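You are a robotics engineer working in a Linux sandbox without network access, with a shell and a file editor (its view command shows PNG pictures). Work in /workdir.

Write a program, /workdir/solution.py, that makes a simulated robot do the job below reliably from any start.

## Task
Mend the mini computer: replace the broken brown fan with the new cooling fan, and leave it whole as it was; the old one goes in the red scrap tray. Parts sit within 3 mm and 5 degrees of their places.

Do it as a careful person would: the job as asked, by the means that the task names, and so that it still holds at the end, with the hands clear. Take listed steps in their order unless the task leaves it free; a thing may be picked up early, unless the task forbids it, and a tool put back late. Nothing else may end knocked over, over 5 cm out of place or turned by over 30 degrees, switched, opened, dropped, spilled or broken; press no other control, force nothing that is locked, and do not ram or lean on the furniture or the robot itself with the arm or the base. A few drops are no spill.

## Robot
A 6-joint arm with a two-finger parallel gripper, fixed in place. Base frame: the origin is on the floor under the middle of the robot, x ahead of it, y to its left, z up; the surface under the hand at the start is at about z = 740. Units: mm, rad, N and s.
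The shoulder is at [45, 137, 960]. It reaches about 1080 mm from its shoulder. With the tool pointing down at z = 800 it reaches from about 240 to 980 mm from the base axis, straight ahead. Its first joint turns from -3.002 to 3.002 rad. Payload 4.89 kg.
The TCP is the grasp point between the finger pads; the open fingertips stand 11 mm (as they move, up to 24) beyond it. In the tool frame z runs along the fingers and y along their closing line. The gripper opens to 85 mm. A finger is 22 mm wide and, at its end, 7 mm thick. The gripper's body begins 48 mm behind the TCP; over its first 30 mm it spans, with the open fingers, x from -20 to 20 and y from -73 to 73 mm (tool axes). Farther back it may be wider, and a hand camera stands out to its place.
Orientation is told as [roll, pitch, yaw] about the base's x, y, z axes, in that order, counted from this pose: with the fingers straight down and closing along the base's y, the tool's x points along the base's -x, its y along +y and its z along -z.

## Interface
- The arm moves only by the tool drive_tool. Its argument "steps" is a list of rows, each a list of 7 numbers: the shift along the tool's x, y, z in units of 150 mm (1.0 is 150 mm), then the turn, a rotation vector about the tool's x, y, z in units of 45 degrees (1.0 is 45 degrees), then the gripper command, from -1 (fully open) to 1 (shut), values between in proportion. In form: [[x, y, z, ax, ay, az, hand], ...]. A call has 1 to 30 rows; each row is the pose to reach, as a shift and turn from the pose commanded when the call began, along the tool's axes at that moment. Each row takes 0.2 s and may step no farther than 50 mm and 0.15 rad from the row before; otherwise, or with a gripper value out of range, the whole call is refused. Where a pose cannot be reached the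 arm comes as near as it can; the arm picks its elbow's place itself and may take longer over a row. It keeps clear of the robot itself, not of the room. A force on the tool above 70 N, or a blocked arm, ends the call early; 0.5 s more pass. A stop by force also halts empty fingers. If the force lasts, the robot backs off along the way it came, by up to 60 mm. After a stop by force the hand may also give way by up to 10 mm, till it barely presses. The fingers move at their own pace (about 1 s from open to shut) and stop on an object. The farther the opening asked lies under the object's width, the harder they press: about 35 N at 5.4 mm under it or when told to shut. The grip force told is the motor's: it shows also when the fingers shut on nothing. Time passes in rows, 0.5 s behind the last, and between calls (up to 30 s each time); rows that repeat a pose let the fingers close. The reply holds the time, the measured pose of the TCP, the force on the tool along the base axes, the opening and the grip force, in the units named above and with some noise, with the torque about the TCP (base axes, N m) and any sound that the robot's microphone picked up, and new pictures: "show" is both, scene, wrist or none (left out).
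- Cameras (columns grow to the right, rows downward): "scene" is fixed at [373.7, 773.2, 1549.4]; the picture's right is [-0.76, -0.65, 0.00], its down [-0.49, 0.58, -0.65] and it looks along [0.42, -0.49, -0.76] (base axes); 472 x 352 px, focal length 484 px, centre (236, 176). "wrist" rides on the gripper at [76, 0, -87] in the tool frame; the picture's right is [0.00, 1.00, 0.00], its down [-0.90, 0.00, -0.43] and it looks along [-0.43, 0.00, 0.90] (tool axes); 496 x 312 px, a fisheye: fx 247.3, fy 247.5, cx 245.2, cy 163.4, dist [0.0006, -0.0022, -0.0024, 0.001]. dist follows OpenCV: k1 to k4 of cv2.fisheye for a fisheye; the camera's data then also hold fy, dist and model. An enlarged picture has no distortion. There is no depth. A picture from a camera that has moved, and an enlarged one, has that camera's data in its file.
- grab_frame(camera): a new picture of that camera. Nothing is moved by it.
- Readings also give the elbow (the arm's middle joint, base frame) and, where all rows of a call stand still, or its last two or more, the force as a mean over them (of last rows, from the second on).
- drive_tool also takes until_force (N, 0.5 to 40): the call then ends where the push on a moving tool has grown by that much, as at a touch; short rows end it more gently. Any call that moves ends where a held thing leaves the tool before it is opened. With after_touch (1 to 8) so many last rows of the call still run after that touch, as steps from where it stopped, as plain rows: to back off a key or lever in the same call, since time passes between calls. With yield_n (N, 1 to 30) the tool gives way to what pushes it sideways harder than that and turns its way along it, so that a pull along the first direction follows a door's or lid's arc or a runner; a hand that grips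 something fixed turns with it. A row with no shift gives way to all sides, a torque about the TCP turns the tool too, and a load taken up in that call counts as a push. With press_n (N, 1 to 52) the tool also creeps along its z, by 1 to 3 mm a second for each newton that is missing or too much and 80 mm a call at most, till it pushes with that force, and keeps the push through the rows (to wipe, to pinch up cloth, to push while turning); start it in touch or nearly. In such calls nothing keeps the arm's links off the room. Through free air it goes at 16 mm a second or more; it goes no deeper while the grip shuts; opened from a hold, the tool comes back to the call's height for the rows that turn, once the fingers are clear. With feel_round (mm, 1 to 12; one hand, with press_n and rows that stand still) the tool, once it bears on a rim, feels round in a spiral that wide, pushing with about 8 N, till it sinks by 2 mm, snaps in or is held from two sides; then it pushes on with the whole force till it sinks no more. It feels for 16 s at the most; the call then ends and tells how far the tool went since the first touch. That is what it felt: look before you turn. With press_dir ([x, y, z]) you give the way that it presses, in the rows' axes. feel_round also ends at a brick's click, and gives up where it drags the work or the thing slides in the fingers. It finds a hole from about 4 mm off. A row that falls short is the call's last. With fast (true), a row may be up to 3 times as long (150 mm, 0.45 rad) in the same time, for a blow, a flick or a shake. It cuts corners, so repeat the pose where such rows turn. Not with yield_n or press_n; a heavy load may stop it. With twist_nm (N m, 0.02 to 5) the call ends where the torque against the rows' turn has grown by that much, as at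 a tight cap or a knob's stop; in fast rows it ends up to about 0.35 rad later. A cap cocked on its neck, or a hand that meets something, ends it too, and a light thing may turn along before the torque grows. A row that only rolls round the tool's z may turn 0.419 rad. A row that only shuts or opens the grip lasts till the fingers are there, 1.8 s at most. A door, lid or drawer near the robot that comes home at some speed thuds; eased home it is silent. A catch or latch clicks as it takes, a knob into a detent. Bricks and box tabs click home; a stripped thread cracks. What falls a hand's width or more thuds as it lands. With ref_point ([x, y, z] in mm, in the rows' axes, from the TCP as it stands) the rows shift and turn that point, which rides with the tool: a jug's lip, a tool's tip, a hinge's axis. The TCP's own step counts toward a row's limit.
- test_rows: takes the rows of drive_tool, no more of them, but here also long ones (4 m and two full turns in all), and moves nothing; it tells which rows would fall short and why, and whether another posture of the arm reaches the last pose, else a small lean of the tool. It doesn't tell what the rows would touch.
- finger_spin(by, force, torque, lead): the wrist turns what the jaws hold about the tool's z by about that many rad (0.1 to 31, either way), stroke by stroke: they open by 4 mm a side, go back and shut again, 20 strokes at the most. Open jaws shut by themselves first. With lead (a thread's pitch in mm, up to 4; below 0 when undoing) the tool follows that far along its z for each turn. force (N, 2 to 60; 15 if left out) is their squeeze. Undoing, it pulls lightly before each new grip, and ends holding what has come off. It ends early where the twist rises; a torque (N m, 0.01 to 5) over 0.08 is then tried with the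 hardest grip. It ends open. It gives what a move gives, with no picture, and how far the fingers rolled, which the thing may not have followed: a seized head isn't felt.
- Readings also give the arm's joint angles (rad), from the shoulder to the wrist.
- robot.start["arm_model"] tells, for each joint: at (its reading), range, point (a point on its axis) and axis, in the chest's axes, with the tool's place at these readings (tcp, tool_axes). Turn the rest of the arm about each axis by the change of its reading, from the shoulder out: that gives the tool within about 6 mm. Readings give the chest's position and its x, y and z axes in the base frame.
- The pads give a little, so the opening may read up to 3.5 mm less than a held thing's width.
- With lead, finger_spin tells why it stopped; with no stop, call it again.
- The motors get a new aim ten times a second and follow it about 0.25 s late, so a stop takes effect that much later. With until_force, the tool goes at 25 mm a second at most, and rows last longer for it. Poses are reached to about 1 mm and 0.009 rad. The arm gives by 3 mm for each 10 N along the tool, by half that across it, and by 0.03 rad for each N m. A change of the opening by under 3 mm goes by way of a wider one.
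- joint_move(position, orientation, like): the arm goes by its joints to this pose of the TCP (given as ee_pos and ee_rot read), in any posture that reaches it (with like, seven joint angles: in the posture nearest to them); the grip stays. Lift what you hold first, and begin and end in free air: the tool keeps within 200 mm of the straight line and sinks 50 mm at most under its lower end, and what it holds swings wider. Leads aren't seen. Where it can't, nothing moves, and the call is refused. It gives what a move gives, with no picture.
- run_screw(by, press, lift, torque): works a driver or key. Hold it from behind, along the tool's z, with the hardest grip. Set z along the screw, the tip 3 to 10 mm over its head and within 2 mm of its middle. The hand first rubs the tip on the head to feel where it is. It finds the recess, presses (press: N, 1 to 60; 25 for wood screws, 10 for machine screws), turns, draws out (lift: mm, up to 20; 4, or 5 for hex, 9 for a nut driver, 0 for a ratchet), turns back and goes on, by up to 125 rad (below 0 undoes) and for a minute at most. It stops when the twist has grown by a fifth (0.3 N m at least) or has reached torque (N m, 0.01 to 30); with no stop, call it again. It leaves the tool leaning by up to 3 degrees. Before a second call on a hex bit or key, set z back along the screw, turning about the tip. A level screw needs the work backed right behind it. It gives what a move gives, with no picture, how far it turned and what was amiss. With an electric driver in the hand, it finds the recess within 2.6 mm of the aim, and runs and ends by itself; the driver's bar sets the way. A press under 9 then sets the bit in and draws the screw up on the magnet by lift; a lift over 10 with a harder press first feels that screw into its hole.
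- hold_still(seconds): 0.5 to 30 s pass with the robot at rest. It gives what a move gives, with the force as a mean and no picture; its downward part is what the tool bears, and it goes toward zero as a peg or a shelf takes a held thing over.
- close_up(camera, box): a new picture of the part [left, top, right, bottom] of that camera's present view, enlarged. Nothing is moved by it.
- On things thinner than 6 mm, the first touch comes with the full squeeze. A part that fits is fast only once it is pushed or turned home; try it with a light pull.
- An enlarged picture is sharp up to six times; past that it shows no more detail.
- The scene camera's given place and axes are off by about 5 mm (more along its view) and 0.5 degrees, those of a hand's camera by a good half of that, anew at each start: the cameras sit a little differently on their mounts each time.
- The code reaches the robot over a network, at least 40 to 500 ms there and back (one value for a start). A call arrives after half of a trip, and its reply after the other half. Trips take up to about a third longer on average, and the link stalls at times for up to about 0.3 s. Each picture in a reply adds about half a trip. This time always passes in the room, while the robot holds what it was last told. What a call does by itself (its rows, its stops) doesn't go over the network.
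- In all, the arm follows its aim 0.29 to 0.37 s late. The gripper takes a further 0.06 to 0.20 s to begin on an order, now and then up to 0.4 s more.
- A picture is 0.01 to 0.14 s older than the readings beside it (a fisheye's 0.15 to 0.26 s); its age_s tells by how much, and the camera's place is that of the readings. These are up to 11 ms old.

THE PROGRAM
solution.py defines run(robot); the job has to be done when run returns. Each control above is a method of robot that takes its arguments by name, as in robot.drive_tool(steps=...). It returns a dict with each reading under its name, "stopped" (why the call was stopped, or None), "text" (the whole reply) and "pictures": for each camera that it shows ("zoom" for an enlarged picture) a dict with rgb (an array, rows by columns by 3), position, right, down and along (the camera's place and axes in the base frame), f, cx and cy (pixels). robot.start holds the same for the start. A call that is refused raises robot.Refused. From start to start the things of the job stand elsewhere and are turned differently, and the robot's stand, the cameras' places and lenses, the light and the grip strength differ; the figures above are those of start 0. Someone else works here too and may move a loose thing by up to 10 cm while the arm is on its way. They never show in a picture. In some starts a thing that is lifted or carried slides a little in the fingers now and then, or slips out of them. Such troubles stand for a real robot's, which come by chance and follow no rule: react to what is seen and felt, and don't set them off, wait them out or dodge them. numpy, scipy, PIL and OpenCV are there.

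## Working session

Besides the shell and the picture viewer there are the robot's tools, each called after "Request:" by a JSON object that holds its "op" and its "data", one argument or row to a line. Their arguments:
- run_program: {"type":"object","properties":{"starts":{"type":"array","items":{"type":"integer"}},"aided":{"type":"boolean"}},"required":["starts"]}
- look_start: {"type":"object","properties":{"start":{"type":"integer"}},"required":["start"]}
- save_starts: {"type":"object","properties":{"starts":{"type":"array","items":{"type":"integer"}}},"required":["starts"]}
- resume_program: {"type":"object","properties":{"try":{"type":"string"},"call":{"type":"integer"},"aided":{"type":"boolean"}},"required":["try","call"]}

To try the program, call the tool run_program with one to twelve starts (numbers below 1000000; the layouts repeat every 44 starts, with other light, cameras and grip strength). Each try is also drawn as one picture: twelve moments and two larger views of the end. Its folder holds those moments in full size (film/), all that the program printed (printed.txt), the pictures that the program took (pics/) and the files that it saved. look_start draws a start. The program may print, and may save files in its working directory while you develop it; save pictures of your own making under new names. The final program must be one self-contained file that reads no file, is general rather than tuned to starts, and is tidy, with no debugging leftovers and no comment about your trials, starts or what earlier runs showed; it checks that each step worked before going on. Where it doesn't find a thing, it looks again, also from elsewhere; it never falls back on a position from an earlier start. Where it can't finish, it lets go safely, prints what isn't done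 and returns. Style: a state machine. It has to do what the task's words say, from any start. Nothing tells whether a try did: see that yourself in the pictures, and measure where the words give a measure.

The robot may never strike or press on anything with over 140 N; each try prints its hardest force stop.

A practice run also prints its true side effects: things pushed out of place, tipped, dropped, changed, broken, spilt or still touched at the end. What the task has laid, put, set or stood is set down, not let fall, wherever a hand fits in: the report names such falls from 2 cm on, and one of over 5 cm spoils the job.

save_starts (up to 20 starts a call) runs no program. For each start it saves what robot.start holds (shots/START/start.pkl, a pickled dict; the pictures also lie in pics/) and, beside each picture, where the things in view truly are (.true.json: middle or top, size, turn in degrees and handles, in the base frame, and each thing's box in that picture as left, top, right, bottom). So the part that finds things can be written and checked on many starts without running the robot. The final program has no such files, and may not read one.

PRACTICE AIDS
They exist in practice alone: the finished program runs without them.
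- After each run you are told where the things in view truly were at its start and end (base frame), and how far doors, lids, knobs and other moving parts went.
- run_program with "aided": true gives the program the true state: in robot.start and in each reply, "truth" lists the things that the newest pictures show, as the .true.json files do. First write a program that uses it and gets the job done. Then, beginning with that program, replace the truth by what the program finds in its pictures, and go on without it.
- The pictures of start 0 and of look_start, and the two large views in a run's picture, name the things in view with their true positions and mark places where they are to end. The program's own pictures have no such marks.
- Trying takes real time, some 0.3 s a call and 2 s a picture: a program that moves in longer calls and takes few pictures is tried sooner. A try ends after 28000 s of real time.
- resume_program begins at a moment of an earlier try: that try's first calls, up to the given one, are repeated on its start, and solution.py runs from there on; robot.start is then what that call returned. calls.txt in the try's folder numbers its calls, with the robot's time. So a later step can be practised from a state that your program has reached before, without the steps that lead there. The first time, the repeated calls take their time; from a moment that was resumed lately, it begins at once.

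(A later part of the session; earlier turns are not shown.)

```bash
cd /workdir; cat src/a_head.py src/d_arm.py src/e_bench.py
```

```text
"""Replace the broken fan of a mini computer.

The lid and the fan clip are taken off and laid aside, the old fan goes into the scrap tray, the new
fan goes onto its pins, and the clip and the lid are snapped back.  Each step is a state of `Repair`.

Lengths are in mm and angles in rad.  Poses are 4 x 4 matrices in the base frame.  The "hand" frame is
the tool frame turned over, so that its z points up when the fingers point down.
"""
from collections import Counter, defaultdict, namedtuple
from contextlib import suppress
from functools import cache, cached_property, partial
from itertools import product

import cv2
import numpy as np
from scipy.optimize import least_squares
from scipy.spatial import cKDTree
from scipy.spatial.transform import Rotation

TABLE_Z = 740.0
RANDOM = np.random.default_rng(0)


# ---------------------------------------------------------------------------------------- geometry

def frame(position=(0, 0, 0), turn=(0, 0, 0)):
    """The pose, or stack of poses, with this position and rotation vector."""
    rotation = Rotation.from_rotvec(turn).as_matrix()
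    pose = np.zeros(rotation.shape[:-2] + (4, 4))
    pose[..., :3, :3], pose[..., :3, 3], pose[..., 3, 3] = rotation, position, 1
    return pose


def level(x, y, z, yaw=0.0):
    c, s = np.cos(yaw), np.sin(yaw)
    return np.array([[c, -s, 0, x], [s, c, 0, y], [0, 0, 1, z], [0, 0, 0, 1]], float)


def lifted(pose, height):
    return level(0, 0, height) @ pose


def apply(pose, points):
    """Points carried by a pose, or by each of a stack of poses."""
    return points @ np.swapaxes(pose[..., :3, :3], -1, -2) + pose[..., None, :3, 3]


def between(a, b):
    """Pose b as seen from pose a."""
    return np.linalg.inv(a) @ b


def turn_of(pose):
    return Rotation.from_matrix(pose[..., :3, :3]).as_rotvec()


def yaw_of(pose):
    return np.arctan2(pose[1, 0] - pose[0, 1], pose[0, 0] + pose[1, 1])


def tilt_of(pose):
    return np.arccos(np.clip(pose[2, 2], -1, 1))


def distance(a, b):
    return np.linalg.norm(a[:3, 3] - b[:3, 3])


def angle_between(a, b):
    return np.linalg.norm(turn_of(between(a, b)))


def wrap(angle):
    return (angle + np.pi) % (2 * np.pi) - np.pi


def grid(*axes):
    return np.array(list(product(*axes)), float)


def box_points(box, step):
    """Points that fill a box (low corner, high corner), at most a step apart."""
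    return grid(*(np.linspace(a, b, int(np.ceil((b - a) / step)) + 1) for a, b in zip(*box)))


def centred(half_x, half_y, bottom, top, x=0.0, y=0.0):
    return np.array([[x - half_x, y - half_y, bottom], [x + half_x, y + half_y, top]], float)


# --------------------------------------------------------------------------------------------- arm

BASE_AXIS = np.array([60.0, 0.0, 0.0])
SHOULDER_Z, ARM_LENGTH, WRIST_OFFSET = 960.0, 815.5, 134.0
HAND_TO_TOOL = np.array([-1.0, 1.0, -1.0])


class Trouble(Exception):
    """A step did not go as planned."""


def polar(pose):
    """Radius, azimuth, height, the wrist's twist from its middle, and the lean of a hand pose."""
    x, y, z = pose[:3, 3] - BASE_AXIS
    radius, azimuth, yaw = np.hypot(x, y), np.arctan2(y, x), yaw_of(pose)
    twist = wrap(yaw - azimuth + np.arcsin(min(WRIST_OFFSET / radius, 1)))
    lean = turn_of(level(0, 0, 0, -azimuth) @ pose @ level(0, 0, 0, azimuth - yaw))
    return np.array([radius, azimuth, z, twist, *lean[:2]])


def from_polar(radius, azimuth, z, twist=0.0, roll=0.0, pitch=0.0):
    turn = level(0, 0, 0, twist - np.arcsin(WRIST_OFFSET / radius))
    return level(*BASE_AXIS, azimuth) @ frame((radius, 0, z), (roll, pitch, 0)) @ turn


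def wrist_of(pose):
    return pose[:3, 3] + 242 * pose[:3, 2] - BASE_AXIS


def meets_body(pose):
    return np.hypot(*wrist_of(pose)[:2]) < 320


def posture(pose):
    """How much higher the arm can bring the hand from this pose, and the angle of its last joint."""
    up, wrist = pose[:3, 2], wrist_of(pose)
    heading = np.arctan2(wrist[1], wrist[0]) - np.arcsin(min(WRIST_OFFSET / np.hypot(*wrist[:2]), 1))
    out, across, _ = level(0, 0, 0, heading)[:3, :3].T
    ahead = np.cross(across, up)
    ahead /= np.linalg.norm(ahead)
    forearm_end = wrist - 100 * ahead
    room = SHOULDER_Z + np.sqrt(max(ARM_LENGTH ** 2 - (forearm_end @ out) ** 2, 0)) - forearm_end[2]
    return room, np.arctan2(np.cross(ahead, pose[:3, 0]) @ up, ahead @ pose[:3, 0])


def headroom(pose):
    return posture(pose)[0]


def at_height(pose, z):
    """The pose at this height, or as high as the arm reaches there."""
    return lifted(pose, min(z - pose[2, 3], headroom(pose)))


def outward(pose):
    return level(0, 0, 0, polar(pose)[1])[:3, 0]


def drawn_up(pose, z):
    """Like at_height, but at the edge of the arm's reach the pose is drawn in a little to gain height."""
    for back in range(13):
        higher = at_height(level(*-back * outward(pose)) @ pose, z)
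        if np.isclose(higher[2, 3], z):
            break
    return higher


class Arm:
    """Moves the hand and keeps track of its commanded pose, from which the rows are counted."""

    def __init__(self, robot):
        self.robot, self.reading = robot, robot.start
        self.aim, self.grip, self.sounds = self.pose, -1.0, ""

    @property
    def pose(self):
        return frame(self.reading["ee_pos"], Rotation.from_euler("xyz", self.reading["ee_rot"]).as_rotvec())

    @property
    def opening(self):
        return self.reading["opening"]

    def note(self, reading):
        self.reading = reading
        self.sounds += str(reading.get("heard") or "")

    def drive(self, poses, **options):
        """Run rows through these poses; gives the reason why they were stopped, if they were."""
        steps = [between(self.aim, pose) for pose in poses]
        rows = [[*(HAND_TO_TOOL * s[:3, 3] / 150), *(HAND_TO_TOOL * turn_of(s) * 4 / np.pi), self.grip] for s in steps]
        self.note(self.robot.drive_tool(steps=np.array(rows).tolist(), **options))
        self.aim = poses[-1]
        if any(key.startswith("out of reach") for key in self.reading) and not self.reading["stopped"]:
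            self.regain_aim()
            if distance(self.aim, poses[-1]) > 6:
                raise Trouble("the arm does not reach there")
        return self.reading["stopped"]

    def regain_aim(self):
        """After a stop the commanded pose is only roughly known; a joint move to a given pose fixes it."""
        self.aim, reading = self.pose, self.reading
        with suppress(self.robot.Refused):
            self.note(self.robot.joint_move(position=reading["ee_pos"], orientation=reading["ee_rot"],
                                            like=reading["joint angles"]))

    def move(self, goal, step=40.0):
        """Go through free air, starting and ending gently and keeping the wrist within its range."""
        start, first, last = self.aim, polar(self.aim), polar(goal)

        def along(share):
            radius, azimuth, z = polar(level(*start[:3, 3] + share * (goal[:3, 3] - start[:3, 3])))[:3]
            turns = first[3:] + share * (last - first)[3:]
            return from_polar(max(radius, min(first[0], last[0], 400)), azimuth, z, *turns)

        probes = [along(share) for share in np.linspace(0, 1, 11)]
        pace = max(max(distance(a, b) / step, angle_between(a, b) / 0.135) for a, b in zip(probes, probes[1:]))
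        count = int(15 * pace) + 2
        if count > 28:
            self.move(along(0.5), step)
            self.move(goal, step)
            return
        stopped = self.drive([along(s * s * (3 - 2 * s)) for s in np.arange(1, count) / count] + [goal] * 3)
        if stopped:
            self.regain_aim()
            raise Trouble(stopped)

    def feel(self, goal, force, step=2.0):
        """Go slowly and straight to a pose; true if the move was stopped, as by a touch with this force."""
        start, way = self.aim, between(self.aim, goal)
        change, length = np.r_[way[:3, 3], turn_of(way)], distance(start, goal)
        count = min(int(max(length / step, angle_between(start, goal) / 0.02)) + 1, 30)
        stopped = self.drive([moved(start, change * k / count) for k in range(1, count + 1)], until_force=force)
        if stopped:
            done = between(start, self.pose)[:3, 3] @ change[:3] / max(length ** 2, 1.0)
            self.aim = moved(start, change * np.clip(done, 0, 1))
        return bool(stopped)

    def open_to(self, width):
        grip = float(np.clip(1 - 2 * width / 85, -1, 1))
        if grip != self.grip:
            self.grip = grip
            self.drive([self.aim])


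# ------------------------------------------------------------------------------------------- bench

GOOD_FIT = 0.72             # the least score at which a thing counts as seen
FAIR_FIT = 0.6              # the same for a part that is seen from several sides, or between the fingers
LOOKOUT_Z = 1020.0
FALL_REACHES = 150.0, 50.0  # how far round its last place a fallen part is sought, in turn


def inside(points, pose, box, margin=0.0):
    local = apply(np.linalg.inv(pose), points)
    return ((local > box[0] - margin) & (local < box[1] + margin)).all(axis=-1)


def gap_to(shape, pose, points):
    """The level distance from each point to the outline of a shape."""
    outside = abs(apply(np.linalg.inv(level(*pose[:3, 3], yaw_of(pose))), points))[..., :2] - shape.half[:2]
    return np.linalg.norm(np.maximum(outside, 0), axis=-1)


def seat_height(part):
    return TABLE_Z + CASE.half[2] + SEATS[part][2, 3]


def flattened(shape, pose):
    """The nearest pose in which a thing lies flat on the table, in the tray or on its seat."""
    heights = [TABLE_Z + shape.rest_height()]
    if shape in SEATS:
        heights += [heights[0] + TRAY_FLOOR, seat_height(shape)]
    return level(*pose[:2, 3], min(heights, key=lambda z: abs(z - pose[2, 3])), yaw_of(pose))


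def lies_flat(shape, pose):
    return tilt_of(pose) < 0.05 and distance(pose, flattened(shape, pose)) < 2


class Bench:
    """What is known about the things on the table, and the ways to look for them."""

    def __init__(self, robot, arm):
        self.robot, self.arm = robot, arm
        self.lenses = robot.start["pictures"]
        self.camera_in_hand = between(arm.pose, View(self.lenses["wrist"]).told)
        self.mounts = {"wrist": np.eye(4), "scene": np.eye(4)}
        self.depth_doubt = {"wrist": 6.0, "scene": 6.0}
        self.table_colours = {}
        self.poses = {}
        self.held, self.in_hand = None, None
        self.cells = work_area(10, TABLE_Z, 200, 1100)
        self.bare = np.zeros(len(self.cells), bool)

    def view(self, camera, reply, target=None):
        hand = self.arm.pose
        blockers = [(hand, box) for box in gripper_solids(self.arm.opening)]
        if self.held not in (None, target):
            blockers += [(hand @ self.in_hand, box) for box in self.held.solids]
        picture, = reply["pictures"].values()
        case = self.poses.get(CASE) if target in SEATS else None
        return View(picture, self.mounts[camera], self.table_colours.get(camera), blockers, case)

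    def wide_view(self, camera):
        """The whole picture; the hand camera's also adds to the map of the bare table."""
        view = self.view(camera, self.robot.grab_frame(camera=camera))
        if CASE not in self.poses or camera not in self.table_colours:
            view.table_colour = self.table_colours[camera] = table_colour(view)
        if camera == "wrist" and LID in self.poses:
            _, at, clear = view.spot(self.cells)
            self.bare |= clear & (view.mask("table")[at] > 0.5)
        return view

    def close_view(self, shape, pose, margin, camera="wrist"):
        """An enlarged picture of a shape's place; the whole picture if that place is out of sight."""
        lens = View(self.lenses[camera])
        place = self.arm.pose @ self.camera_in_hand if camera == "wrist" else lens.told
        corners = apply(pose, shape.corners)[:, None] + grid((-margin, margin), (-margin, margin), [0])
        pixels = lens.project(corners.reshape(-1, 3), place @ self.mounts[camera]).clip(0, lens.size)
        low, high = pixels.min(axis=0), pixels.max(axis=0)
        if (high - low).min() < 12:
            return self.wide_view(camera)
        return self.view(camera, self.robot.close_up(camera=camera, box=[int(v) for v in (*low, *high)]), shape)

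    def record(self, shape, pose):
        """Note a pose, turned as little as may be from the last one; what lies in a case or tray goes along."""
        last = self.poses.get(shape)
        if shape not in SEATS or lies_flat(shape, pose):
            pose = flattened(shape, pose)
        if last is not None:
            pose = min((pose @ alike for alike in shape.alike), key=partial(angle_between, last))
        if last is not None and shape not in SEATS:
            for part, place in self.poses.items():
                if part in SEATS and gap_to(shape, last, place[None, :3, 3])[0] == 0:
                    self.poses[part] = pose @ between(last, place)
        self.poses[shape] = pose

    def measure(self, shape, guess=None, spread=6.0, camera="wrist"):
        """Measure, without moving, a thing that lies flat near a guess, and which way up; true if it was seen."""
        guess = self.poses[shape] if guess is None else guess
        view = self.close_view(shape, guess, 2 * spread + 3, camera)
        spreads = spread, spread, self.depth_doubt[camera], 0, 0, min(0.15, spread / shape.radius)
        pose, quality = fit(shape, [view], guess, spreads)
        if quality > GOOD_FIT:
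            pose = max((pose @ attitude for attitude in shape.attitudes), key=partial(score, shape, [view]))
            self.record(shape, lifted(pose, guess[2, 3] - pose[2, 3]))
        return quality > GOOD_FIT

    def is_still_there(self, part):
        known = self.poses[part]
        pose, quality = fit(part, [self.close_view(part, known, 10)], known, (2, 2, 2, 0.03, 0.03, 0.03))
        return quality > FAIR_FIT and distance(pose, known) < 5

    def measure_grip(self):
        """Measure how the held part sits in the fingers; true if it was seen there."""
        hand = self.arm.pose
        guess = hand @ self.in_hand
        view = self.close_view(self.held, guess, 10)
        aligned = abs(self.in_hand[1, :3])
        pose, quality = fit(self.held, [view], guess, np.r_[6 - 5 * aligned, 0.02 + 0.13 * aligned])
        if quality > FAIR_FIT:
            self.in_hand, self.poses[self.held] = between(hand, pose), pose
        return quality > FAIR_FIT

    def scan(self, shape, camera, view=None):
        """Look for an upright thing all over a camera's picture; true if it was found."""
        view = view or self.wide_view(camera)
        heights = [TABLE_Z + shape.rest_height()]
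        if shape is LID and CLIP not in self.poses:
            heights.insert(0, seat_height(LID))
        return any(self.measure(shape, pose, 5.0, camera) for z in heights for pose in sightings(shape, view, z))

    def lookouts(self, shape):
        """Hand poses from which to look for a thing: near where it was, and then all over the table."""
        known = self.poses.get(shape, next(iter(self.poses.values()), self.arm.pose))
        radius, azimuth = polar(known)[:2]
        nearby = [(np.clip(radius - 40, 450, 760), azimuth + side) for side in (0, 0.2, -0.2)]
        others = sorted(product((500, 700), np.arange(-0.6, 1.5, 0.5)), key=lambda place: abs(place[1] - azimuth))
        return [from_polar(*place, LOOKOUT_Z) for place in nearby + others]

    def find(self, shape, most=None):
        """Look for an upright thing with both cameras, from one place after another; true if it was found."""
        for lookout in self.lookouts(shape)[:most]:
            self.arm.move(lookout)
            if self.scan(shape, "wrist") or self.scan(shape, "scene"):
                return True
        return False

    def look_round(self, shape, pose, reach):
        """The pose and score of a thing that lies any way up within reach of a place, seen from three sides."""
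        views = []
        for twist in np.copysign(2.1, polar(self.arm.aim)[3]) * np.array([1, 0, -1]):
            radius, azimuth = polar(from_polar(*polar(pose)[:3], twist) @ level(-40, 0, 0))[:2]
            self.arm.move(from_polar(np.clip(radius, 400, 850), azimuth, LOOKOUT_Z, twist))
            views.append(self.close_view(shape, pose, reach))
        return fit_fallen(shape, views, pose[:3, 3], reach)

    def study(self, shape):
        """Look for a fallen thing round its last place, and then closely at the find; true if it was found."""
        last, best = level(*self.poses[shape][:2, 3], TABLE_Z + 35), FAIR_FIT
        for reach in FALL_REACHES:
            rough, _ = self.look_round(shape, last, reach)
            pose, quality = self.look_round(shape, rough, 25.0)
            if quality > best:
                best = quality
                self.record(shape, pose)
            if best > GOOD_FIT:
                break
        return best > FAIR_FIT

    def skyline(self):
        """The height of the highest thing on the table."""
        tops = [apply(pose, shape.corners)[:, 2].max() for shape, pose in self.poses.items() if shape is not self.held]
        return max(tops, default=TABLE_Z)

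    def crowding(self, hand, grip, ignore):
        """How many points of the hand would be in the table or in other things."""
        points = apply(hand, hand_points(grip.width, grip.opening))
        points = points[points[:, 2] < self.skyline() + 2]
        hit = points[:, 2] < TABLE_Z + 0.5
        for shape, pose in self.poses.items():
            if shape is not ignore and inside(points, pose, [-shape.half, shape.half], 1.5).any():
                for box in shape.solids:
                    hit |= inside(points, pose, box, 1.5)
        return hit.sum()

    def parking_place(self, part):
        """An upright pose on the bare table, near the part and with room all round."""
        others = {s: p for s, p in self.poses.items() if s is not part}
        taken = ~self.bare | (np.min([gap_to(s, p, self.cells) for s, p in others.items()], axis=0) == 0)
        room = cKDTree(self.cells[taken]).query(self.cells)[0] - np.hypot(*part.half[:2])
        radius, here = np.linalg.norm((self.cells - BASE_AXIS)[:, :2], axis=1), self.poses[part][:3, 3]
        cost = np.linalg.norm(self.cells - here, axis=1) + 0.3 * radius - 4 * np.minimum(room, 50)
        for shape, share in product(set(others) - {CASE}, (0.3, 0.5, 0.7)):
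            cost += 60 * (gap_to(shape, others[shape], here + share * (self.cells - here)) < part.half[0])
        cost[(room < 15) | (radius < 400) | (radius > 850)] = np.inf
        if np.isinf(cost.min()):
            raise Trouble(f"there is no room for the {part.name}")
        return level(*self.cells[cost.argmin(), :2], TABLE_Z + part.rest_height(), yaw_of(self.poses[part]))
```

```bash
cd /workdir; cat src/b_shapes.py src/c_vision.py; cat dev/build.sh dev/mkres.py dev/resume.py dev/stop.py dev/hook.py dev/short.py
```

```text
# ------------------------------------------------------------------------------------------ shapes

UP, DOWN, NO_FACE = np.array([0.0, 0, 1]), np.array([0.0, 0, -1]), np.zeros(3)
UPRIGHT, ON_SIDE, UPSIDE_DOWN = (frame(turn=(angle, 0, 0)) for angle in (0, np.pi / 2, np.pi))
CAMERA_BODY, WRIST_BODY = centred(28, 30, 62, 115, x=-76), centred(45, 45, 90, 240)
FINGER_ROOMS = 16.0, 7.0    # how much wider than a part the fingers open: as a rule, and in a tight place
Grip = namedtuple("Grip", "hand width opening cost")
SHUT = Grip(UPRIGHT, 0, 0, 0)


def finger_length(opening):
    """How far the fingertips stand beyond the TCP; they swing forward as they close."""
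    return np.sqrt(57.5 ** 2 - (opening / 2 - 5.5) ** 2) - 33


def gripper_solids(opening):
    """Boxes that hold the fingers, their links and the gripper's body, in the hand frame."""
    tip, inner = -finger_length(opening), opening / 2
    sides = ((11.5, inner, inner + 8, tip, tip + 40), (15, inner + 2, inner + 21, tip + 13, tip + 65),
             (20, inner + 2, inner + 33, tip + 43, 90), (20, 0, 40, 48, 90))
    return [centred(x, (b - a) / 2, low, high, y=s * (a + b) / 2) for x, a, b, low, high in sides for s in (1, -1)]


@cache
def hand_points(width, opening):
    """Points that fill the wrist, the camera and the fingers, both open and shut on this width."""
    boxes = [*gripper_solids(width), *gripper_solids(opening), CAMERA_BODY, WRIST_BODY]
    return np.concatenate([box_points(box, 6 if box[0, 2] < 30 else 15) for box in boxes])


class Shape:
    """The solids, edges and colours of a thing, in a frame at the middle of its bounding box.

    An edge shows where exactly one of its two faces is turned to the camera.  Colours count less in
    recognising a glossy thing, and more where they alone tell it from another.
    """

    def __init__(self, name, solids, turns, attitudes=(UPRIGHT,), colour_weight=0.3):
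        self.name, self.solids, self.attitudes, self.colour_weight = name, solids, attitudes, colour_weight
        self.corners = np.concatenate([grid(*box.T) for box in solids])
        self.half = self.corners.max(axis=0)
        self.radius = np.linalg.norm(self.half)
        self.alike = [level(0, 0, 0, 2 * np.pi * k / turns) for k in range(turns)]
        self.edges = np.zeros((0, 4, 3))                            # point, direction, normals of both faces
        self.patches = defaultdict(lambda: np.zeros((0, 2, 3)))     # for each colour: point, normal of its face
        self.grips = []

    def rest_height(self, pose=UPRIGHT):
        """How high the middle is above the lowest point, with the shape turned as in this pose."""
        return -(pose[..., 2, :3] @ self.corners.T).min(axis=-1)

    def line(self, start, end, count, face, other=NO_FACE):
        start, end = np.array(start, float), np.array(end, float)
        along = (end - start) / np.linalg.norm(end - start)
        steps = (np.arange(count) + 0.5) / count
        self.edges = np.concatenate([self.edges, [(start + s * (end - start), along, face, other) for s in steps]])

    def outline(self, box, step, margin=0.0):
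        """The twelve edges of a box, leaving out a margin at the corners."""
        for axis in range(3):
            length = box[1, axis] - box[0, axis] - 2 * margin
            if length < step / 2:
                continue
            i, j = (axis + 1) % 3, (axis + 2) % 3
            for a, b in product((0, 1), repeat=2):
                ends = box + [[margin], [-margin]]
                ends[:, i], ends[:, j] = box[a, i], box[b, j]
                self.line(*ends, round(length / step), np.eye(3)[i] * (2 * a - 1), np.eye(3)[j] * (2 * b - 1))

    def rectangle(self, half_x, half_y, z, counts, x=0.0, margin=0.0):
        """A rectangle that shows from above."""
        for s in (1, -1):
            self.line((x - half_x + margin, s * half_y, z), (x + half_x - margin, s * half_y, z), counts[0], UP)
            self.line((x + s * half_x, margin - half_y, z), (x + s * half_x, half_y - margin, z), counts[1], UP)

    def circle(self, x, y, z, radius, count, face=UP):
        for angle in 2 * np.pi * (np.arange(count) + 0.5) / count:
            c, s = np.cos(angle), np.sin(angle)
            point = x + radius * c, y + radius * s, z
            self.edges = np.concatenate([self.edges, [(point, (-s, c, 0), face, NO_FACE)]])

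    def patch(self, colour, points, face=NO_FACE):
        self.patches[colour] = np.concatenate([self.patches[colour], [(point, face) for point in points]])

    def pinch(self, width, tip_height, shifts, side=UPRIGHT, cost=0):
        """Grips from above that close along y, or so from another side; a straight, roomy one costs least."""
        for alike, shift, pitch, room in product(self.alike, shifts, np.arange(-6, 7) * np.pi / 12, FINGER_ROOMS):
            tips = side @ frame((shift, 0, tip_height + 11 * abs(np.sin(pitch))), (0, pitch, 0))
            hand = alike @ tips @ level(0, 0, finger_length(width))
            drawbacks = 6 * tilt_of(hand) + abs(shift) / 5 + (FINGER_ROOMS[0] - room) / 2
            self.grips.append(Grip(hand, width, width + room, cost + drawbacks))


def make_case():
    walls = [centred(2, 70, -30, 30, x=s * 78) for s in (1, -1)] + [centred(80, 2, -30, 30, y=s * 68) for s in (1, -1)]
    posts = [centred(4, 4, -30, 20, y=s * 42) for s in (1, -1)]
    board, heat_sink = centred(80, 70, -30, -19), centred(27, 28, -30, -4)
    drive, memory = centred(10.5, 34.4, -16.2, -14.7, -57, 12), [centred(3.2, 34.2, -19.4, -12.5, x) for x in (52, 64)]
    case = Shape("case", [*walls, *posts, board, heat_sink, drive, *memory], 1, colour_weight=0.15)
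    case.rectangle(76.35, 66.35, 30, (18, 16), margin=3)
    case.outline(drive, 3, margin=2)
    for slot in memory:
        case.outline(slot, 6, margin=1.5)
    case.patch("green", grid((-36, 36), range(-30, 31, 15), [-19]))
    case.patch("navy", grid((-62, -52), range(-15, 40, 13), [-15]))
    return case


def make_lid():
    plate = centred(80, 70, -5, -2)
    lid = Shape("lid", [plate, centred(76, 66, -12, -5), centred(41, 20, -2, 12)], 2)
    lid.outline(plate, 6, margin=4)
    for k in range(-5, 6):
        lid.rectangle(1.65, 15.12, 12.15, (1, 2), x=6.4 * k)
    lid.patch("grey", grid(np.linspace(-72, 72, 6), np.linspace(-62, 62, 6), [-2]), UP)
    lid.pinch(40, 0.5, (0, -15, 15))
    return lid


def make_clip():
    plate, handle = centred(49.8, 7.95, -7.5, -3.5), centred(16.7, 6.5, -3.5, 7.2)
    clip = Shape("clip", [plate, handle], 2, (UPRIGHT, ON_SIDE, UPSIDE_DOWN))
    clip.outline(handle, 4, margin=1.5)
    clip.edges = clip.edges[clip.edges[:, 0, 2] > handle[0, 2]]     # the handle's foot blends into the plate
    clip.outline(plate, 3, margin=1)
    for x, face in product((-42, 42), (UP, DOWN)):
        clip.circle(x, 0, 2 * face[2] - 5.5, 3.4, 12, face)
    clip.patch("blue", grid(np.linspace(-47, 47, 9), (-5.5, 5.5), [-5.5]))
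    clip.patch("blue", grid((-13, 0, 13), (-4, 4), (0, 5)))
    clip.pinch(13, -2, (0, -7, 7))
    clip.pinch(33.4, -2, (0, -4, 4), level(0, 0, 0, np.pi / 2), cost=4)
    clip.pinch(16, 0, (0, -20, 20, -42, 42), UPSIDE_DOWN)
    return clip


def make_fan(name, frame_colour, rotor_colour):
    """A square frame with a hole in each corner; the hub shows on top, a cross of struts below."""
    body = centred(25, 25, -7.5, 7.5)
    fan = Shape(name, [body], 4, (UPRIGHT, ON_SIDE, UPSIDE_DOWN), colour_weight=0.4)
    fan.outline(body, 3.5, margin=0.5)
    fan.circle(0, 0, 6.5, 10.4, 24)
    for face in UP, DOWN:
        fan.circle(0, 0, 7.5 * face[2], 22.75, 24, face)
        for x, y in product((-20, 20), repeat=2):
            fan.circle(x, y, 7.5 * face[2], 2.35, 8, face)
    for quarter in fan.alike:
        for y in -1.5, 1.5:
            fan.line(*apply(quarter, grid((3, 21), [y], [-7.5])), 3, DOWN)
        for face in UP, DOWN:
            fan.patch(frame_colour, apply(quarter, grid([23], (-15, 15), [7.5 * face[2]])), face)
        fan.patch(frame_colour, apply(quarter, grid([25], (-21, 0, 21), (-4, 4))), quarter[:3, 0])
        fan.patch(frame_colour, apply(quarter, grid((3, 7), [0], [-7.5])), DOWN)
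        fan.patch(rotor_colour, apply(quarter, np.array([[3, 0, 6.5], [7, 0, 6.5], [5, 5, 6.5]])), UP)
    for side in UPRIGHT, UPSIDE_DOWN:
        fan.pinch(50, -4.8, (0, -12, 12, -19, 19), side)
    return fan


def make_tray():
    walls = [centred(3, 55, -12.5, 12.5, x=s * 62) for s in (1, -1)]
    walls += [centred(65, 3, -12.5, 12.5, y=s * 52) for s in (1, -1)]
    tray = Shape("tray", walls + [centred(65, 55, -12.5, TRAY_FLOOR - 12.5)], 2)
    tray.rectangle(65, 55, 11, (16, 14), margin=14)
    tray.patch("red", np.r_[grid((-56, 56), range(-40, 41, 16), [5]), grid(range(-48, 49, 16), (-46, 46), [5])])
    return tray


TRAY_FLOOR = 4.0
CASE, LID, CLIP, TRAY = make_case(), make_lid(), make_clip(), make_tray()
OLD_FAN, NEW_FAN = make_fan("old fan", "tan", "tan"), make_fan("new fan", "black", "white")

# Where the parts belong, in the frame of the case.
SEATS = {LID: level(0, 0, 35), CLIP: level(0, 0, 18.5, np.pi / 2), OLD_FAN: level(0, 0, 3.5), NEW_FAN: level(0, 0, 3.5)}


# ------------------------------------------------------------------------------------------ vision

# Ranges of log(red / blue), of the excess of green and of brightness, all relative to the table.
COLOURS = {
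    "table": [((-0.13, 0.10), (-0.07, 0.07), (-0.9, 0.6))],
    "grey": [((0.09, 0.42), (-0.12, 0.08), (-4.0, -0.2))],
    "black": [((0.09, 0.45), (-0.12, 0.08), (-4.0, -0.65))],
    "white": [((0.16, 0.44), (-0.08, 0.08), (-0.4, 1.5))],
    "tan": [((0.42, 0.80), (-0.07, 0.12), (-2.0, 0.6))],
    "blue": [((-2.0, -0.42), (-0.06, 0.20), (-2.4, 0.6)), ((-0.6, -0.19), (-0.14, 0.05), (-0.9, 0.6))],
    "navy": [((-1.5, -0.2), (-0.25, 0.05), (-2.2, 0.0))],
    "red": [((0.9, 3.0), (-1.2, -0.3), (-2.6, 0.3))],
    "green": [((-0.8, 0.6), (0.2, 1.5), (-3.0, 0.3))],
}
EDGE_DIRECTIONS = 8


class View:
    """A picture with its camera, and with the known things that block the sight."""

    def __init__(self, picture, mount=UPRIGHT, table_colour=None, blockers=(), case=None):
        self.picture, self.table_colour, self.blockers, self.case = picture, table_colour, blockers, case
        self.rgb = picture["rgb"].astype(np.float32)
        self.size = np.array(self.rgb.shape[1::-1])
        self.told = np.eye(4)
        self.told[:3] = np.c_[picture["right"], picture["down"], picture["along"], picture["position"]]
        self.camera = self.told @ mount
        self.masks = {}

    def project(self, points, camera=None):
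        """The pixels at which these points appear."""
        camera, lens = self.camera if camera is None else camera, self.picture
        x, y, z = np.moveaxis((points - camera[:3, 3]) @ camera[:3, :3], -1, 0)
        if lens.get("model") == "fisheye":
            off_axis = np.hypot(x, y) + 1e-9
            angle = np.arctan2(off_axis, z)
            scale = angle * np.polyval([*lens["dist"][::-1], 1], angle ** 2) / off_axis
        else:
            scale = 1 / np.maximum(z, 1.0)
        u, v = lens["cx"] + lens["f"] * x * scale, lens["cy"] + lens.get("fy", lens["f"]) * y * scale
        return np.stack([u, v], axis=-1) - 0.5

    def eye(self, poses):
        """The camera's place in the frame of each pose."""
        return np.einsum("...ji,...j->...i", poses[..., :3, :3], self.camera[:3, 3] - poses[..., :3, 3])

    @cached_property
    def clear(self):
        """True where the picture is not blocked, and false along its border."""
        blocked = np.ones(self.rgb.shape[:2], np.uint8)
        blocked[4:-4, 4:-4] = 0
        for pose, box in self.blockers:
            pixels = self.project(apply(pose, box_points(box + [[-1], [1]], 25)))
            cv2.fillConvexPoly(blocked, cv2.convexHull(pixels.clip(-9999, 9999).astype(np.int32)), 1)
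        return blocked == 0

    def behind_wall(self, points):
        """True for points whose line of sight passes through a wall of the case."""
        local, eye = apply(np.linalg.inv(self.case), points), self.eye(self.case)
        at_rim = local + (eye - local) * np.maximum(CASE.half[2] - local[..., 2:], 0) / (eye[2] - local[..., 2:])
        starts_within, ends_within = ((abs(p[..., :2]) < CASE.half[:2] - 2).all(axis=-1) for p in (local, at_rim))
        return starts_within != ends_within

    def spot(self, points):
        """The pixels of these points, their rows and columns, and whether the camera can see them."""
        pixels = self.project(points)
        columns, rows = np.moveaxis(np.rint(pixels.clip(0, self.size - 1)).astype(int), -1, 0)
        clear = self.clear[rows, columns]
        return pixels, (rows, columns), clear if self.case is None else clear & ~self.behind_wall(points)

    def mask(self, colour):
        """How well each pixel has this colour, from 0 to 1."""
        if colour not in self.masks:
            smooth = cv2.GaussianBlur(self.rgb, (0, 0), 0.8)
            red, green, blue = np.moveaxis(np.log((smooth + 4) / (self.table_colour + 4)), -1, 0)
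            values = np.stack([red - blue, green - (red + blue) / 2, (red + green + blue) / 3], axis=-1)[..., None, :]
            low, high = np.moveaxis(COLOURS[colour], -1, 0)
            depth = np.minimum(values - low, high - values).min(axis=-1).max(axis=-1)
            self.masks[colour] = np.clip(0.5 + depth / 0.06, 0, 1)
        return self.masks[colour]

    @cached_property
    def edge_distance(self):
        """For each direction, how far each pixel is from an edge that runs that way."""
        smooth = np.log(cv2.GaussianBlur(self.rgb, (0, 0), 1.0) + 16) * 1000
        dx, dy = cv2.Sobel(smooth, -1, 1, 0), cv2.Sobel(smooth, -1, 0, 1)
        channel = np.hypot(dx, dy).argmax(axis=2)[..., None]
        dx, dy = (np.take_along_axis(d, channel, 2)[..., 0] for d in (dx, dy))
        edges = cv2.Canny(dx.astype(np.int16), dy.astype(np.int16), 130, 220, L2gradient=True) > 0
        runs = np.arctan2(dx, -dy)
        near = [abs(wrap(2 * (runs - k * np.pi / EDGE_DIRECTIONS))) < 2.1 * np.pi / EDGE_DIRECTIONS
                for k in range(EDGE_DIRECTIONS)]
        return np.array([cv2.distanceTransform((~(edges & n)).astype(np.uint8), cv2.DIST_L2, 3) for n in near])

    def outline(self, shape, poses):
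        """Like spot, for a shape's edge points; also their directions, and which of them face the camera."""
        points, along, face, other = np.moveaxis(shape.edges, 1, 0)
        eye = self.eye(poses)
        facing = (eye @ face.T > (points * face).sum(1)) ^ (eye @ other.T > (points * other).sum(1))
        pixels, at, clear = self.spot(apply(poses, points))
        return pixels, at, clear, self.project(apply(poses, points + along)) - pixels, facing

    def edge_tally(self, shape, poses, tolerance):
        """For each pose: how many edge points lie on the picture's edges, are in sight, and face the camera."""
        _, at, clear, along, facing = self.outline(shape, poses)
        direction = np.rint(np.arctan2(along[..., 1], along[..., 0]) * EDGE_DIRECTIONS / np.pi).astype(int)
< truncated lines 282-334 >
...with the highest rating, best first."""
    ratings = np.concatenate([rate(poses[k:k + 1000]) for k in range(0, len(poses), 1000)])
    return poses[np.argsort(-ratings)[:count]]


def moved(pose, change):
    """A pose shifted and turned along its own axes."""
    return pose @ frame(change[..., :3], change[..., 3:])


def straying(guess, spread, poses):
    """A penalty for each pose that grows with its distance from a guess, counted in spreads."""
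    offsets = between(guess, poses)
    changes = np.c_[offsets[:, :3, 3], turn_of(offsets)]
    return 0.02 * ((changes / np.add(spread, 1e-6)) ** 2).sum(axis=1)


def search(shape, views, guesses, spread, penalty=lambda poses: 0, count=500, rounds=9):
    """The best pose near the guesses, by a swarm that draws together; spread is in the shape's own axes."""
    spread, swarm = np.array(spread, float), guesses.reshape(-1, 4, 4)
    widest = max(spread[:3].max(), spread[3:].max() * shape.radius / 2, 1.0)
    for k, size in enumerate(widest * (0.3 / widest) ** np.linspace(0, 1, rounds)):
        step = np.minimum(spread, np.repeat([size, 2 * size / shape.radius], 3))
        fresh = count * (3 if k == 0 else 1)
        swarm = np.r_[swarm, moved(RANDOM.choice(swarm, fresh), RANDOM.normal(size=(fresh, 6)) * step)]
        swarm = best_of(swarm, count // 20, lambda p: score(shape, views, p, min(0.6 * size, 4)) - penalty(p))
    return swarm[0]


def refine(shape, views, pose, spread):
    """The pose that lays the shape's edges on the pictures' edges to a fraction of a pixel."""
    spread, change = np.array(spread, float), np.zeros(6)
    for reach in (4, 2, 2):
        matches = [v.match(shape, moved(pose, change * spread), reach) for v in views]

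        def errors(x):
            return np.concatenate([v.misfit(m, moved(pose, x * spread)) for v, m in zip(views, matches)] + [0.3 * x])

        change = least_squares(errors, change, bounds=(-2, 2), loss="cauchy", f_scale=0.5, max_nfev=20).x
    return moved(pose, change * spread)


def fit(shape, views, guess, spread):
    """The shape's pose near a guess, and its score."""
    penalty = partial(straying, guess, spread)
    starts = guess, search(shape, views, guess, spread, penalty)
    poses = np.array([refine(shape, views, start, spread) for start in starts])
    scores = score(shape, views, poses)
    best = np.argmax(scores - penalty(poses))
    return poses[best], scores[best]


def work_area(step, height, near=300, far=1030):
    """Points of a level grid in front of the robot."""
    x, y = np.meshgrid(np.arange(0, far + 60, step), np.arange(-far, far, step))
    radius = np.hypot(x - 60, y)
    return np.c_[x.ravel(), y.ravel(), np.full(x.size, height)][((radius > near) & (radius < far)).ravel()]


def sightings(shape, view, height, count=3):
    """The likeliest upright poses of a shape at this height, anywhere within reach."""
    step = shape.radius / 7
    places = work_area(step, height)
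    places = best_of(frame(places, np.zeros_like(places)), 800, partial(colour_score, shape, [view]))
    poses = np.array([places @ level(0, 0, 0, yaw) for yaw in np.arange(0, 2 * np.pi / len(shape.alike), 0.2)])
    scores = np.array([score(shape, [view], turned, step / 2) for turned in poses])
    found = []
    while len(found) < count and scores.max() > 0.45:
        best = poses.reshape(-1, 4, 4)[scores.argmax()]
        scores[np.linalg.norm(poses[..., :3, 3] - best[:3, 3], axis=-1) < shape.radius / 2] = 0
        found.append(search(shape, [view], best, (step / 2, step / 2, 0, 0, 0, 0.1), count=200, rounds=5))
    return found


def fit_fallen(shape, views, around, reach, count=12000):
    """The pose and score of a part that lies any way up within reach of a place."""
    results = []
    for attitude in shape.attitudes:
        places = around + RANDOM.uniform(-1, 1, (count, 3)) * (reach, reach, min(reach, 45))
        for _ in range(3):
            poses = frame(places, RANDOM.uniform(0, 2 * np.pi, (count, 1)) * UP) @ attitude
            poses = poses @ frame(turn=RANDOM.normal(size=(count, 3)) * RANDOM.uniform(0, 0.5, (count, 1)))
            poses[:, 2, 3] = np.maximum(poses[:, 2, 3], TABLE_Z + shape.rest_height(poses))
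            poses = best_of(poses, count // 10, partial(colour_score, shape, views))
            poses = best_of(poses, 60, partial(score, shape, views, tolerance=4))
            places = RANDOM.choice(poses[:, :3, 3], count) + RANDOM.normal(size=(count, 3)) * 6
        rough = search(shape, views, poses, (5, 5, 5, 0.2, 0.2, 0.2), count=800)
        results.append(fit(shape, views, rough, (3, 3, 3, 0.15, 0.15, 0.15)))
    return max(results, key=lambda result: result[1])


def table_colour(view):
    """The commonest colour in the part of the work area that the view shows."""
    _, at, clear = view.spot(work_area(20, TABLE_Z, 450, 850))
    colours = cv2.blur(view.rgb, (3, 3))[at][clear] + 4
    hues = np.log(colours[:, :2] / colours[:, 2:])
    alike = np.linalg.norm(hues[:, None] - hues, axis=2) < 0.04
    return np.median(colours[alike[alike.sum(axis=1).argmax()]], axis=0) - 4


def calibrate(views, poses):
    """The hand camera's mounting error, from views of the closed lid and its pose in each.

    Also gives the lid's pose that all views agree on, and the misfit that remains, in pixels.
    """
    mount_spread, lid_spread = np.array([3, 3, 5, 0.008, 0.008, 0.008]), np.array([10, 10, 0, 0, 0, 0.05])
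    start = level(*poses[-1][:2, 3], TABLE_Z + CASE.half[2] + SEATS[LID][2, 3], yaw_of(poses[-1]))
    matches = [v.match(LID, pose, 2) for v, pose in zip(views, poses)]

    def unpack(x):
        return moved(UPRIGHT, x[:6] * mount_spread), moved(start, x[6:] * lid_spread)

    def errors(x):
        mount, lid = unpack(x)
        return np.concatenate([v.misfit(m, lid, v.told @ mount) for v, m in zip(views, matches)] + [0.1 * x])

    best = least_squares(errors, np.zeros(12), loss="soft_l1", f_scale=0.3)
    return *unpack(best.x), np.percentile(abs(best.fun), 75)


cd /workdir; cat src/a_head.py src/b_shapes.py src/c_vision.py src/d_arm.py src/e_bench.py src/f_task.py > dev/prog.py; cat dev/prog.py "$@" > solution.py; python3 -c "import solution" && wc -l dev/prog.py
# mkres.py run call state  -> dev/resume.py, a hook that restores the program's knowledge at that call
import sys,re,pickle,numpy as np
d,call,state='runs/'+sys.argv[1],int(sys.argv[2]),sys.argv[3]
F=pickle.load(open(d+'/fits.pkl','rb')); poses={}; lid0=None
for l in open(d+'/log.txt'):
    m=re.search(r'c(\d+) +fit#(\d+) ([a-z ]+?) +[-\d].* q (\S+)',l)
    if m and int(m[1])<=call and float(m[4])>.72:
        f=F[int(m[2])]; poses[m[3]]=f[3].tolist(); mount,tc=f[1][0][1],f[1][0][2]
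open('dev/resume.py','w').write('''
# ---- development: go on from a moment of an earlier try
_POSES=%r
_MOUNT,_TC,_STATE=%r,%r,%r
_run0=run
class _R2:
    def __init__(s,r):
        s._r=r; w=r.grab_frame(camera='wrist'); c=r.grab_frame(camera='scene')
        s.start=dict(r.start,pictures={**w['pictures'],**c['pictures']})
    def __getattr__(s,n): return getattr(s._r,n)
def _survey(s):
    b=s.bench; b.mounts['wrist']=np.array(_MOUNT); b.depth_doubt['wrist']=0.0; b.table_colours['wrist']=np.array(_TC,np.float32)
    for sh in (LID,TRAY,NEW_FAN,CASE,CLIP,OLD_FAN):
        if sh.name in _POSES: b.poses[sh]=np.array(_POSES[sh.name])
    b.poses.setdefault(OLD_FAN,b.poses[CASE]@SEATS[OLD_FAN])
    for sh in LID,TRAY,CASE: b.poses[sh]=flattened(sh,b.poses[sh])
    s.seats[LID]=[min((SEATS[LID]@a for a in LID.alike),key=lambda t:angle_between(b.poses[CASE]@t,b.poses[LID]))]
    s.arm.regain_aim(); s.arm.open_to(60); s.rise()
    for radius,side in (680,0),(520,.2),(520,-.2):
        s.arm.move(from_polar(radius,polar(b.poses[CASE])[1]+side,LOOKOUT_Z)); b.wide_view('wrist')
    return getattr(s,_STATE)
Repair.survey=_survey
def run(robot): _run0(_R2(robot))
'''%(poses,mount.tolist(),np.array(tc).tolist(),state))

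# ---- development: go on from a moment of an earlier try
_POSES={'lid': [[-0.8030338354744461, -0.5959334351110029, 0.0, 540.7018439415926], [0.5959334351110032, -0.8030338354744462, 0.0, 469.5720008593852], [0.0, 0.0, 0.9999999999999999, 752.0], [0.0, 0.0, 0.0, 1.0]], 'new fan': [[0.9998768402201317, -0.014874368187579333, -0.0050057529329838955, 799.6370736447965], [-0.0007049159066297503, -0.3612007350618012, 0.9324878187324371, 290.30431333596135], [-0.015678248785190623, -0.932369445103085, -0.36116673483751943, 840.3567355785888], [0.0, 0.0, 0.0, 1.0]], 'tray': [[0.141724881087789, -0.9899060854852102, 0.0, 843.3614141475814], [0.9899060854852101, 0.14172488108778897, 0.0, 95.50555231957475], [0.0, 0.0, 0.9999999999999998, 752.5], [0.0, 0.0, 0.0, 1.0]], 'case': [[0.8021478796894612, 0.5971254299640082, 0.0, 767.2815476829486], [-0.5971254299640083, 0.8021478796894611, 0.0, 567.4836381193045], [0.0, 0.0, 0.9999999999999998, 770.0], [0.0, 0.0, 0.0, 1.0]], 'clip': [[0.5973266270612444, -0.8019980677056754, 0.0, 540.0533680326455], [0.8019980677056754, 0.5973266270612444, 0.0, 680.0143238960457], [0.0, 0.0, 0.9999999999999999, 747.5], [0.0, 0.0, 0.0, 1.0]], 'old fan': [[-0.1428890202875269, 0.9897387169759857, 0.0, 843.6942229798284], [-0.9897387169759859, -0.14288902028752692, 0.0, 93.387109441442], [0.0, 0.0, 0.9999999999999997, 751.5], [0.0, 0.0, 0.0, 1.0]]}
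_MOUNT,_TC,_STATE=[[0.9999510744844177, -0.0006148796028200617, -0.009872717991127277, -0.8895791312539814], [0.0006396786812696761, 0.9999966480644468, 0.0025089183038944935, 0.9033998109081267], [0.009871142215722628, -0.002515110920998074, 0.9999481160382331, -3.8475701788744345], [0.0, 0.0, 0.0, 1.0]],[110.05555725097656, 132.22222900390625, 144.83334350585938],'fit_new_fan'
_run0=run
class _R2:
    def __init__(s,r):
        s._r=r; w=r.grab_frame(camera='wrist'); c=r.grab_frame(camera='scene')
        s.start=dict(r.start,pictures={**w['pictures'],**c['pictures']})
    def __getattr__(s,n): return getattr(s._r,n)
def _survey(s):
    b=s.bench; b.mounts['wrist']=np.array(_MOUNT); b.depth_doubt['wrist']=0.0; b.table_colours['wrist']=np.array(_TC,np.float32)
    for sh in (LID,TRAY,NEW_FAN,CASE,CLIP,OLD_FAN):
        if sh.name in _POSES: b.poses[sh]=np.array(_POSES[sh.name])
    b.poses.setdefault(OLD_FAN,b.poses[CASE]@SEATS[OLD_FAN])
    for sh in LID,TRAY,CASE: b.poses[sh]=flattened(sh,b.poses[sh])
    s.seats[LID]=[min((SEATS[LID]@a for a in LID.alike),key=lambda t:angle_between(b.poses[CASE]@t,b.poses[LID]))]
    s.arm.regain_aim(); s.arm.open_to(60); s.rise()
    for radius,side in (680,0),(520,.2),(520,-.2):
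        s.arm.move(from_polar(radius,polar(b.poses[CASE])[1]+side,LOOKOUT_Z)); b.wide_view('wrist')
    return getattr(s,_STATE)
Repair.survey=_survey
def run(robot): _run0(_R2(robot))

# ---- practice only: end once the first step is done
Repair.MOST_VISITS=7
for _n in ('remove_clip','scrap_old_fan','fit_new_fan','fit_clip','close_lid'):
    if _n!=_STATE: setattr(Repair,_n,(lambda: lambda s: None)())


# ---- development hook (not part of the final program)
import pickle as _pk, time as _tm, traceback as _tb
_LOG=[]; _FITS=[]; _S={}
def _f(T): return '%7.1f %6.1f %6.1f yaw %6.1f tilt %4.1f'%(*T[:3,3],np.degrees(yaw_of(T)),np.degrees(tilt_of(T)))
def _l(*a): _LOG.append('%6.1f c%-3d '%(_S['r'].arm.reading['time'] if 'r' in _S else 0,_S.get('n',0))+' '.join(str(x) for x in a))
_fit=fit
def _vs(views): return [(dict(v.picture,rgb=cv2.imencode('.png',v.picture['rgb'])[1]),between(v.told,v.camera),v.table_colour,v.blockers,v.case) for v in views]
def fit(shape,views,guess,spread,*a,**k):
    p,q=_fit(shape,views,guess,spread,*a,**k)
    if _S.get('in'): _l('      attitude',_f(p),'q %.2f'%q); return p,q
    _l('   fit#%d'%len(_FITS),shape.name,_f(p),'q %.2f'%q,'e%.2f'%share_of(v.edge_tally(shape,p,.3) for v in views),'6d' if spread[3] or spread[4] else '')
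    _FITS.append((shape.name,_vs(views),guess,p,q)); return p,q
_tum=fit_fallen
def fit_fallen(shape,views,around,reach):
    _S['in']=1; t=_tm.process_time(); p,q=_tum(shape,views,around,reach); _S['in']=0
    _l('   fit#%d'%len(_FITS),shape.name,_f(p),'q %.2f'%q,'FALLEN',reach,'%.0fs'%(_tm.process_time()-t))
    _FITS.append((shape.name,_vs(views),level(*around),p,q)); return p,q
def _wrap(cls,name,after=None):
    f=getattr(cls,name)
    def g(self,*a,**k):
        if not after: _l(name,*[x.name for x in a if isinstance(x,Shape)],*[x for x in a if isinstance(x,str)])
        r=f(self,*a,**k)
        if after: after(self,r,a)
        return r
    setattr(cls,name,g)
for _n in ('survey','calibrate_camera','open_lid','look_inside','remove_clip','scrap_old_fan','fit_new_fan','fit_clip','close_lid','inspect','recover'): _wrap(Repair,_n)
for _n in ('locate','pick','park','insert','press_home','let_go','drag'): _wrap(Handler,_n)
for _n in ('find','scan','study'): _wrap(Bench,_n)
def _d(s,r,a): _l('      drive',_f(s.pose),'err',np.round(s.pose[:3,3]-s.aim[:3,3],1),'F',s.reading['wrist_force'],'o',s.opening,s.reading.get('heard') or '',(r or '')[:70])
_wrap(Arm,'drive',_d)
_wrap(Handler,'lower',lambda s,r,a:_l('  lower ->',round(r,1)))
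_wrap(Bench,'measure_grip',lambda s,r,a:_l('  in hand',r,np.round(s.in_hand[:3,3],1),np.round(np.degrees(turn_of(s.in_hand)),1)))
_bg=Handler.best_grip
def _bg2(s,part):
    g=_bg(s,part); h=s.bench.poses[part]@g.hand
    if g.cost>0.01: _l('  grip w',g.width,'o',g.opening,'at',np.round(g.hand[:3,3]),'rel tilt %.0f'%np.degrees(tilt_of(g.hand)),_f(h),'cost %.1f'%s.hand_cost(h,g,part))
    return g
Handler.best_grip=_bg2
_ti=Trouble.__init__
def _ti2(s,*a): Exception.__init__(s,*a); _l('  TROUBLE',*a)
Trouble.__init__=_ti2
_cal=calibrate
def calibrate(v,p):
    r=_cal(v,p); _l('  mount',np.round(r[0][:3,3],1),np.round(np.degrees(turn_of(r[0])),2),'misfit %.2f'%r[2]); return r
_print=print
def print(*a): _l('PRINT',*a); _print(*[str(x)[:130] for x in a])
class _R:
    def __init__(s,r): s._r=r
    def __getattr__(s,n):
        v=getattr(s._r,n)
        if n in ('start','Refused'): return v
        def g(**k):
            r=v(**k); _S['n']=_S.get('n',0)+1
            for t in r.get('truth') or []:
                if 'centre' in t and 'leaf' not in t['name']:
                    c=(t['centre'],t['yaw'],t['tilt'])
                    if _S.get(t['name'])!=c: _S[t['name']]=c; _l('        TRUTH',t['name'],*c)
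            return r
        return g
def run(robot):
    t=_tm.process_time()
    try:
        _S['r']=Repair(_R(robot)); _S['r'].run()
    except Exception: _l(_tb.format_exc()); raise
    finally:
        _l('cpu',round(_tm.process_time()-t)); open('log.txt','w').write('\n'.join(_LOG)+'\n'); _pk.dump(_FITS,open('fits.pkl','wb'))

# ---- practice only: a shorter modelled reach, and the fallback press always used once
ARM_LENGTH-=3.0
_so=Repair.snap_on; _P=set()
def _snap_on(s,part):
    r=_so(s,part)
    if r and part not in _P: _P.add(part); s.press_home(part)
    return r
Repair.snap_on=_snap_on
```

```bash
cd /workdir; cp -r src dev/src_v7pre; grep -n "c8[0-9] \|c9[0-5] " runs/030_start24/log.txt | cut -c1-190 | head -60; sed -n 78,96p runs/030_start24/calls.txt | cut -c1-160
```

```text
126: 177.1 c80          TRUTH broken brown fan [704.0, 640.0, 823.0] -64.0 0
127: 179.2 c80        drive   703.5  639.9  839.7 yaw   25.8 tilt  0.2 err [-0.3  0.  -0.4] F [0.4, -0.1, -0.9] o 50.4  
128: 179.2 c81     fit#28 old fan   704.0  638.8  822.8 yaw  -64.5 tilt  0.1 q 0.96 e0.93 6d
129: 179.2 c81    in hand True [ -0.   -1.2 -16.9] [  0.   -0.1 -90.3]
130: 179.2 c81  INDUCED old fan 0.67 [ 57. -49.  53.]
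131: 179.2 c82          TRUTH broken brown fan [692.0, 582.0, 769.0] -70.0 13
132: 186.1 c84    TROUBLE the held thing left the tool
133: 186.1 c84  PRINT Trouble with the step to put the old fan in the tray: the held thing left the tool
134: 186.1 c84  recover
135: 186.1 c84  let_go
136: 188.1 c85        drive   667.3  508.9  840.0 yaw    7.6 tilt  0.2 err [0. 0. 0.] F [0.1, -0.6, -0.2] o 66.0  
137: 190.4 c86        drive   667.4  508.9  865.1 yaw    7.6 tilt  0.2 err [0.1 0.1 0.1] F [1.1, 0.8, 0.4] o 66.0  
138: 191.5 c87  scrap_old_fan
139: 191.5 c87  locate old fan
140: 193.2 c88        drive   667.2  508.8  869.8 yaw    7.6 tilt  0.2 err [-0.2 -0.1  0.3] F [0.2, -0.7, -0.5] o 66.0  
141: 193.2 c88  study old fan
142: 198.4 c89        drive   667.9  547.8 1020.2 yaw  -87.7 tilt  0.1 err [0.3 0.1 0.2] F [-0.4, -0.5, 0.3] o 66.0  
143: 204.8 c91        drive   632.8  487.3 1020.1 yaw   30.2 tilt  0.2 err [-0.1 -0.3  0.1] F [0.1, -0.5, -0.9] o 66.0  
144: 211.2 c93        drive   702.4  488.0 1019.7 yaw  148.1 tilt  0.2 err [ 0.1  0.  -0.3] F [0.3, 0.0, 0.2] o 66.0  
145: 211.2 c94        attitude   692.6  582.1  768.9 yaw -159.9 tilt 13.1 q 0.84
146: 211.2 c94        attitude   692.6  582.1  768.9 yaw   20.1 tilt 13.1 q 0.84
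147: 211.2 c94        attitude   692.6  582.1  768.9 yaw  105.6 tilt 167.0 q 0.76
148: 211.2 c94     fit#29 old fan   692.6  582.1  768.9 yaw -159.9 tilt 13.1 q 0.84 FALLEN 150.0 12s
149: 225.2 c95        drive   708.8  548.9 1019.9 yaw  151.4 tilt  0.1 err [-0.6  0.5 -0.1] F [0.7, -0.4, 1.2] o 66.0  
78 174.6 s drive_tool
79 177.1 s drive_tool
80 179.2 s drive_tool
81 179.4 s close_up
82 182.8 s drive_tool
83 184.9 s drive_tool
84 186.1 s joint_move
85 188.1 s drive_tool
86 190.4 s drive_tool
87 191.5 s joint_move
88 193.2 s drive_tool
89 198.4 s drive_tool
90 198.7 s close_up
91 204.8 s drive_tool
92 205.1 s close_up
93 211.2 s drive_tool
94 211.5 s close_up
95 225.2 s drive_tool
96 225.4 s close_up
```

```bash
cd /workdir; python3 dev/mkres.py 030_start24 87 scrap_old_fan && sh dev/build.sh dev/hook.py dev/resume.py dev/stop.py
```

```text
1343 dev/prog.py
```

Request:
{"op": "resume_program", "data": {
  "try": "030_start24",
  "call": 87,
  "aided": true
}}

```text
start 24: the program ran to its end; ended at 823 s after 173 calls; force stops 0; side effects: none; picture: runs/037_start24/film.png
truly, at the start (base frame, mm): mini computer case middle [703.0, 641.0, 770.0], turned -64.0 degrees; cooling fan middle [653.0, 454.0, 747.0], turned 67.0 degrees; vented lid middle [703.0, 641.0, 805.0], turned -64.0 degrees; red scrap tray top [596.0, 267.0, 744.0], turned -122.0 degrees; red scrap tray middle [596.0, 267.0, 752.0], turned -122.0 degrees
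truly, at the end (base frame, mm): mini computer case middle [705.0, 645.0, 770.0], turned -67.0 degrees; cooling fan middle [653.0, 454.0, 747.0], turned 67.0 degrees; blue fan clip middle [734.0, 542.0, 747.0], turned -63.0 degrees; vented lid middle [499.0, 551.0, 752.0], turned -64.0 degrees; broken brown fan middle [693.0, 587.0, 769.0], turned -67.0 degrees; red scrap tray top [596.0, 267.0, 744.0], turned -122.0 degrees; red scrap tray middle [596.0, 267.0, 752.0], turned -122.0 degrees
Trouble with the step to put the old fan in the tray: the old fan was hemmed in and has been drawn aside
Trouble with the step to put the old fan in the tray: the fingers missed the old fan
Trouble with the step to put the old fan in the tray: the old fan was hemmed in and has been drawn aside
Trouble with the step to put the old fan in the tray: the fingers met something on their way to the old fan
Trouble with the step to put the old fan in the tray: the old fan was hemmed in and has been drawn aside
Trouble with the step to put the old fan in the tray: the fingers met something on their way to the old fan
Trouble with the step to put the old fan in the tray: the old fan was hemmed in and has been drawn aside
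Not done: put the old fan in the tray; fit the new fan; put the clip back; put the lid back; check the result
```

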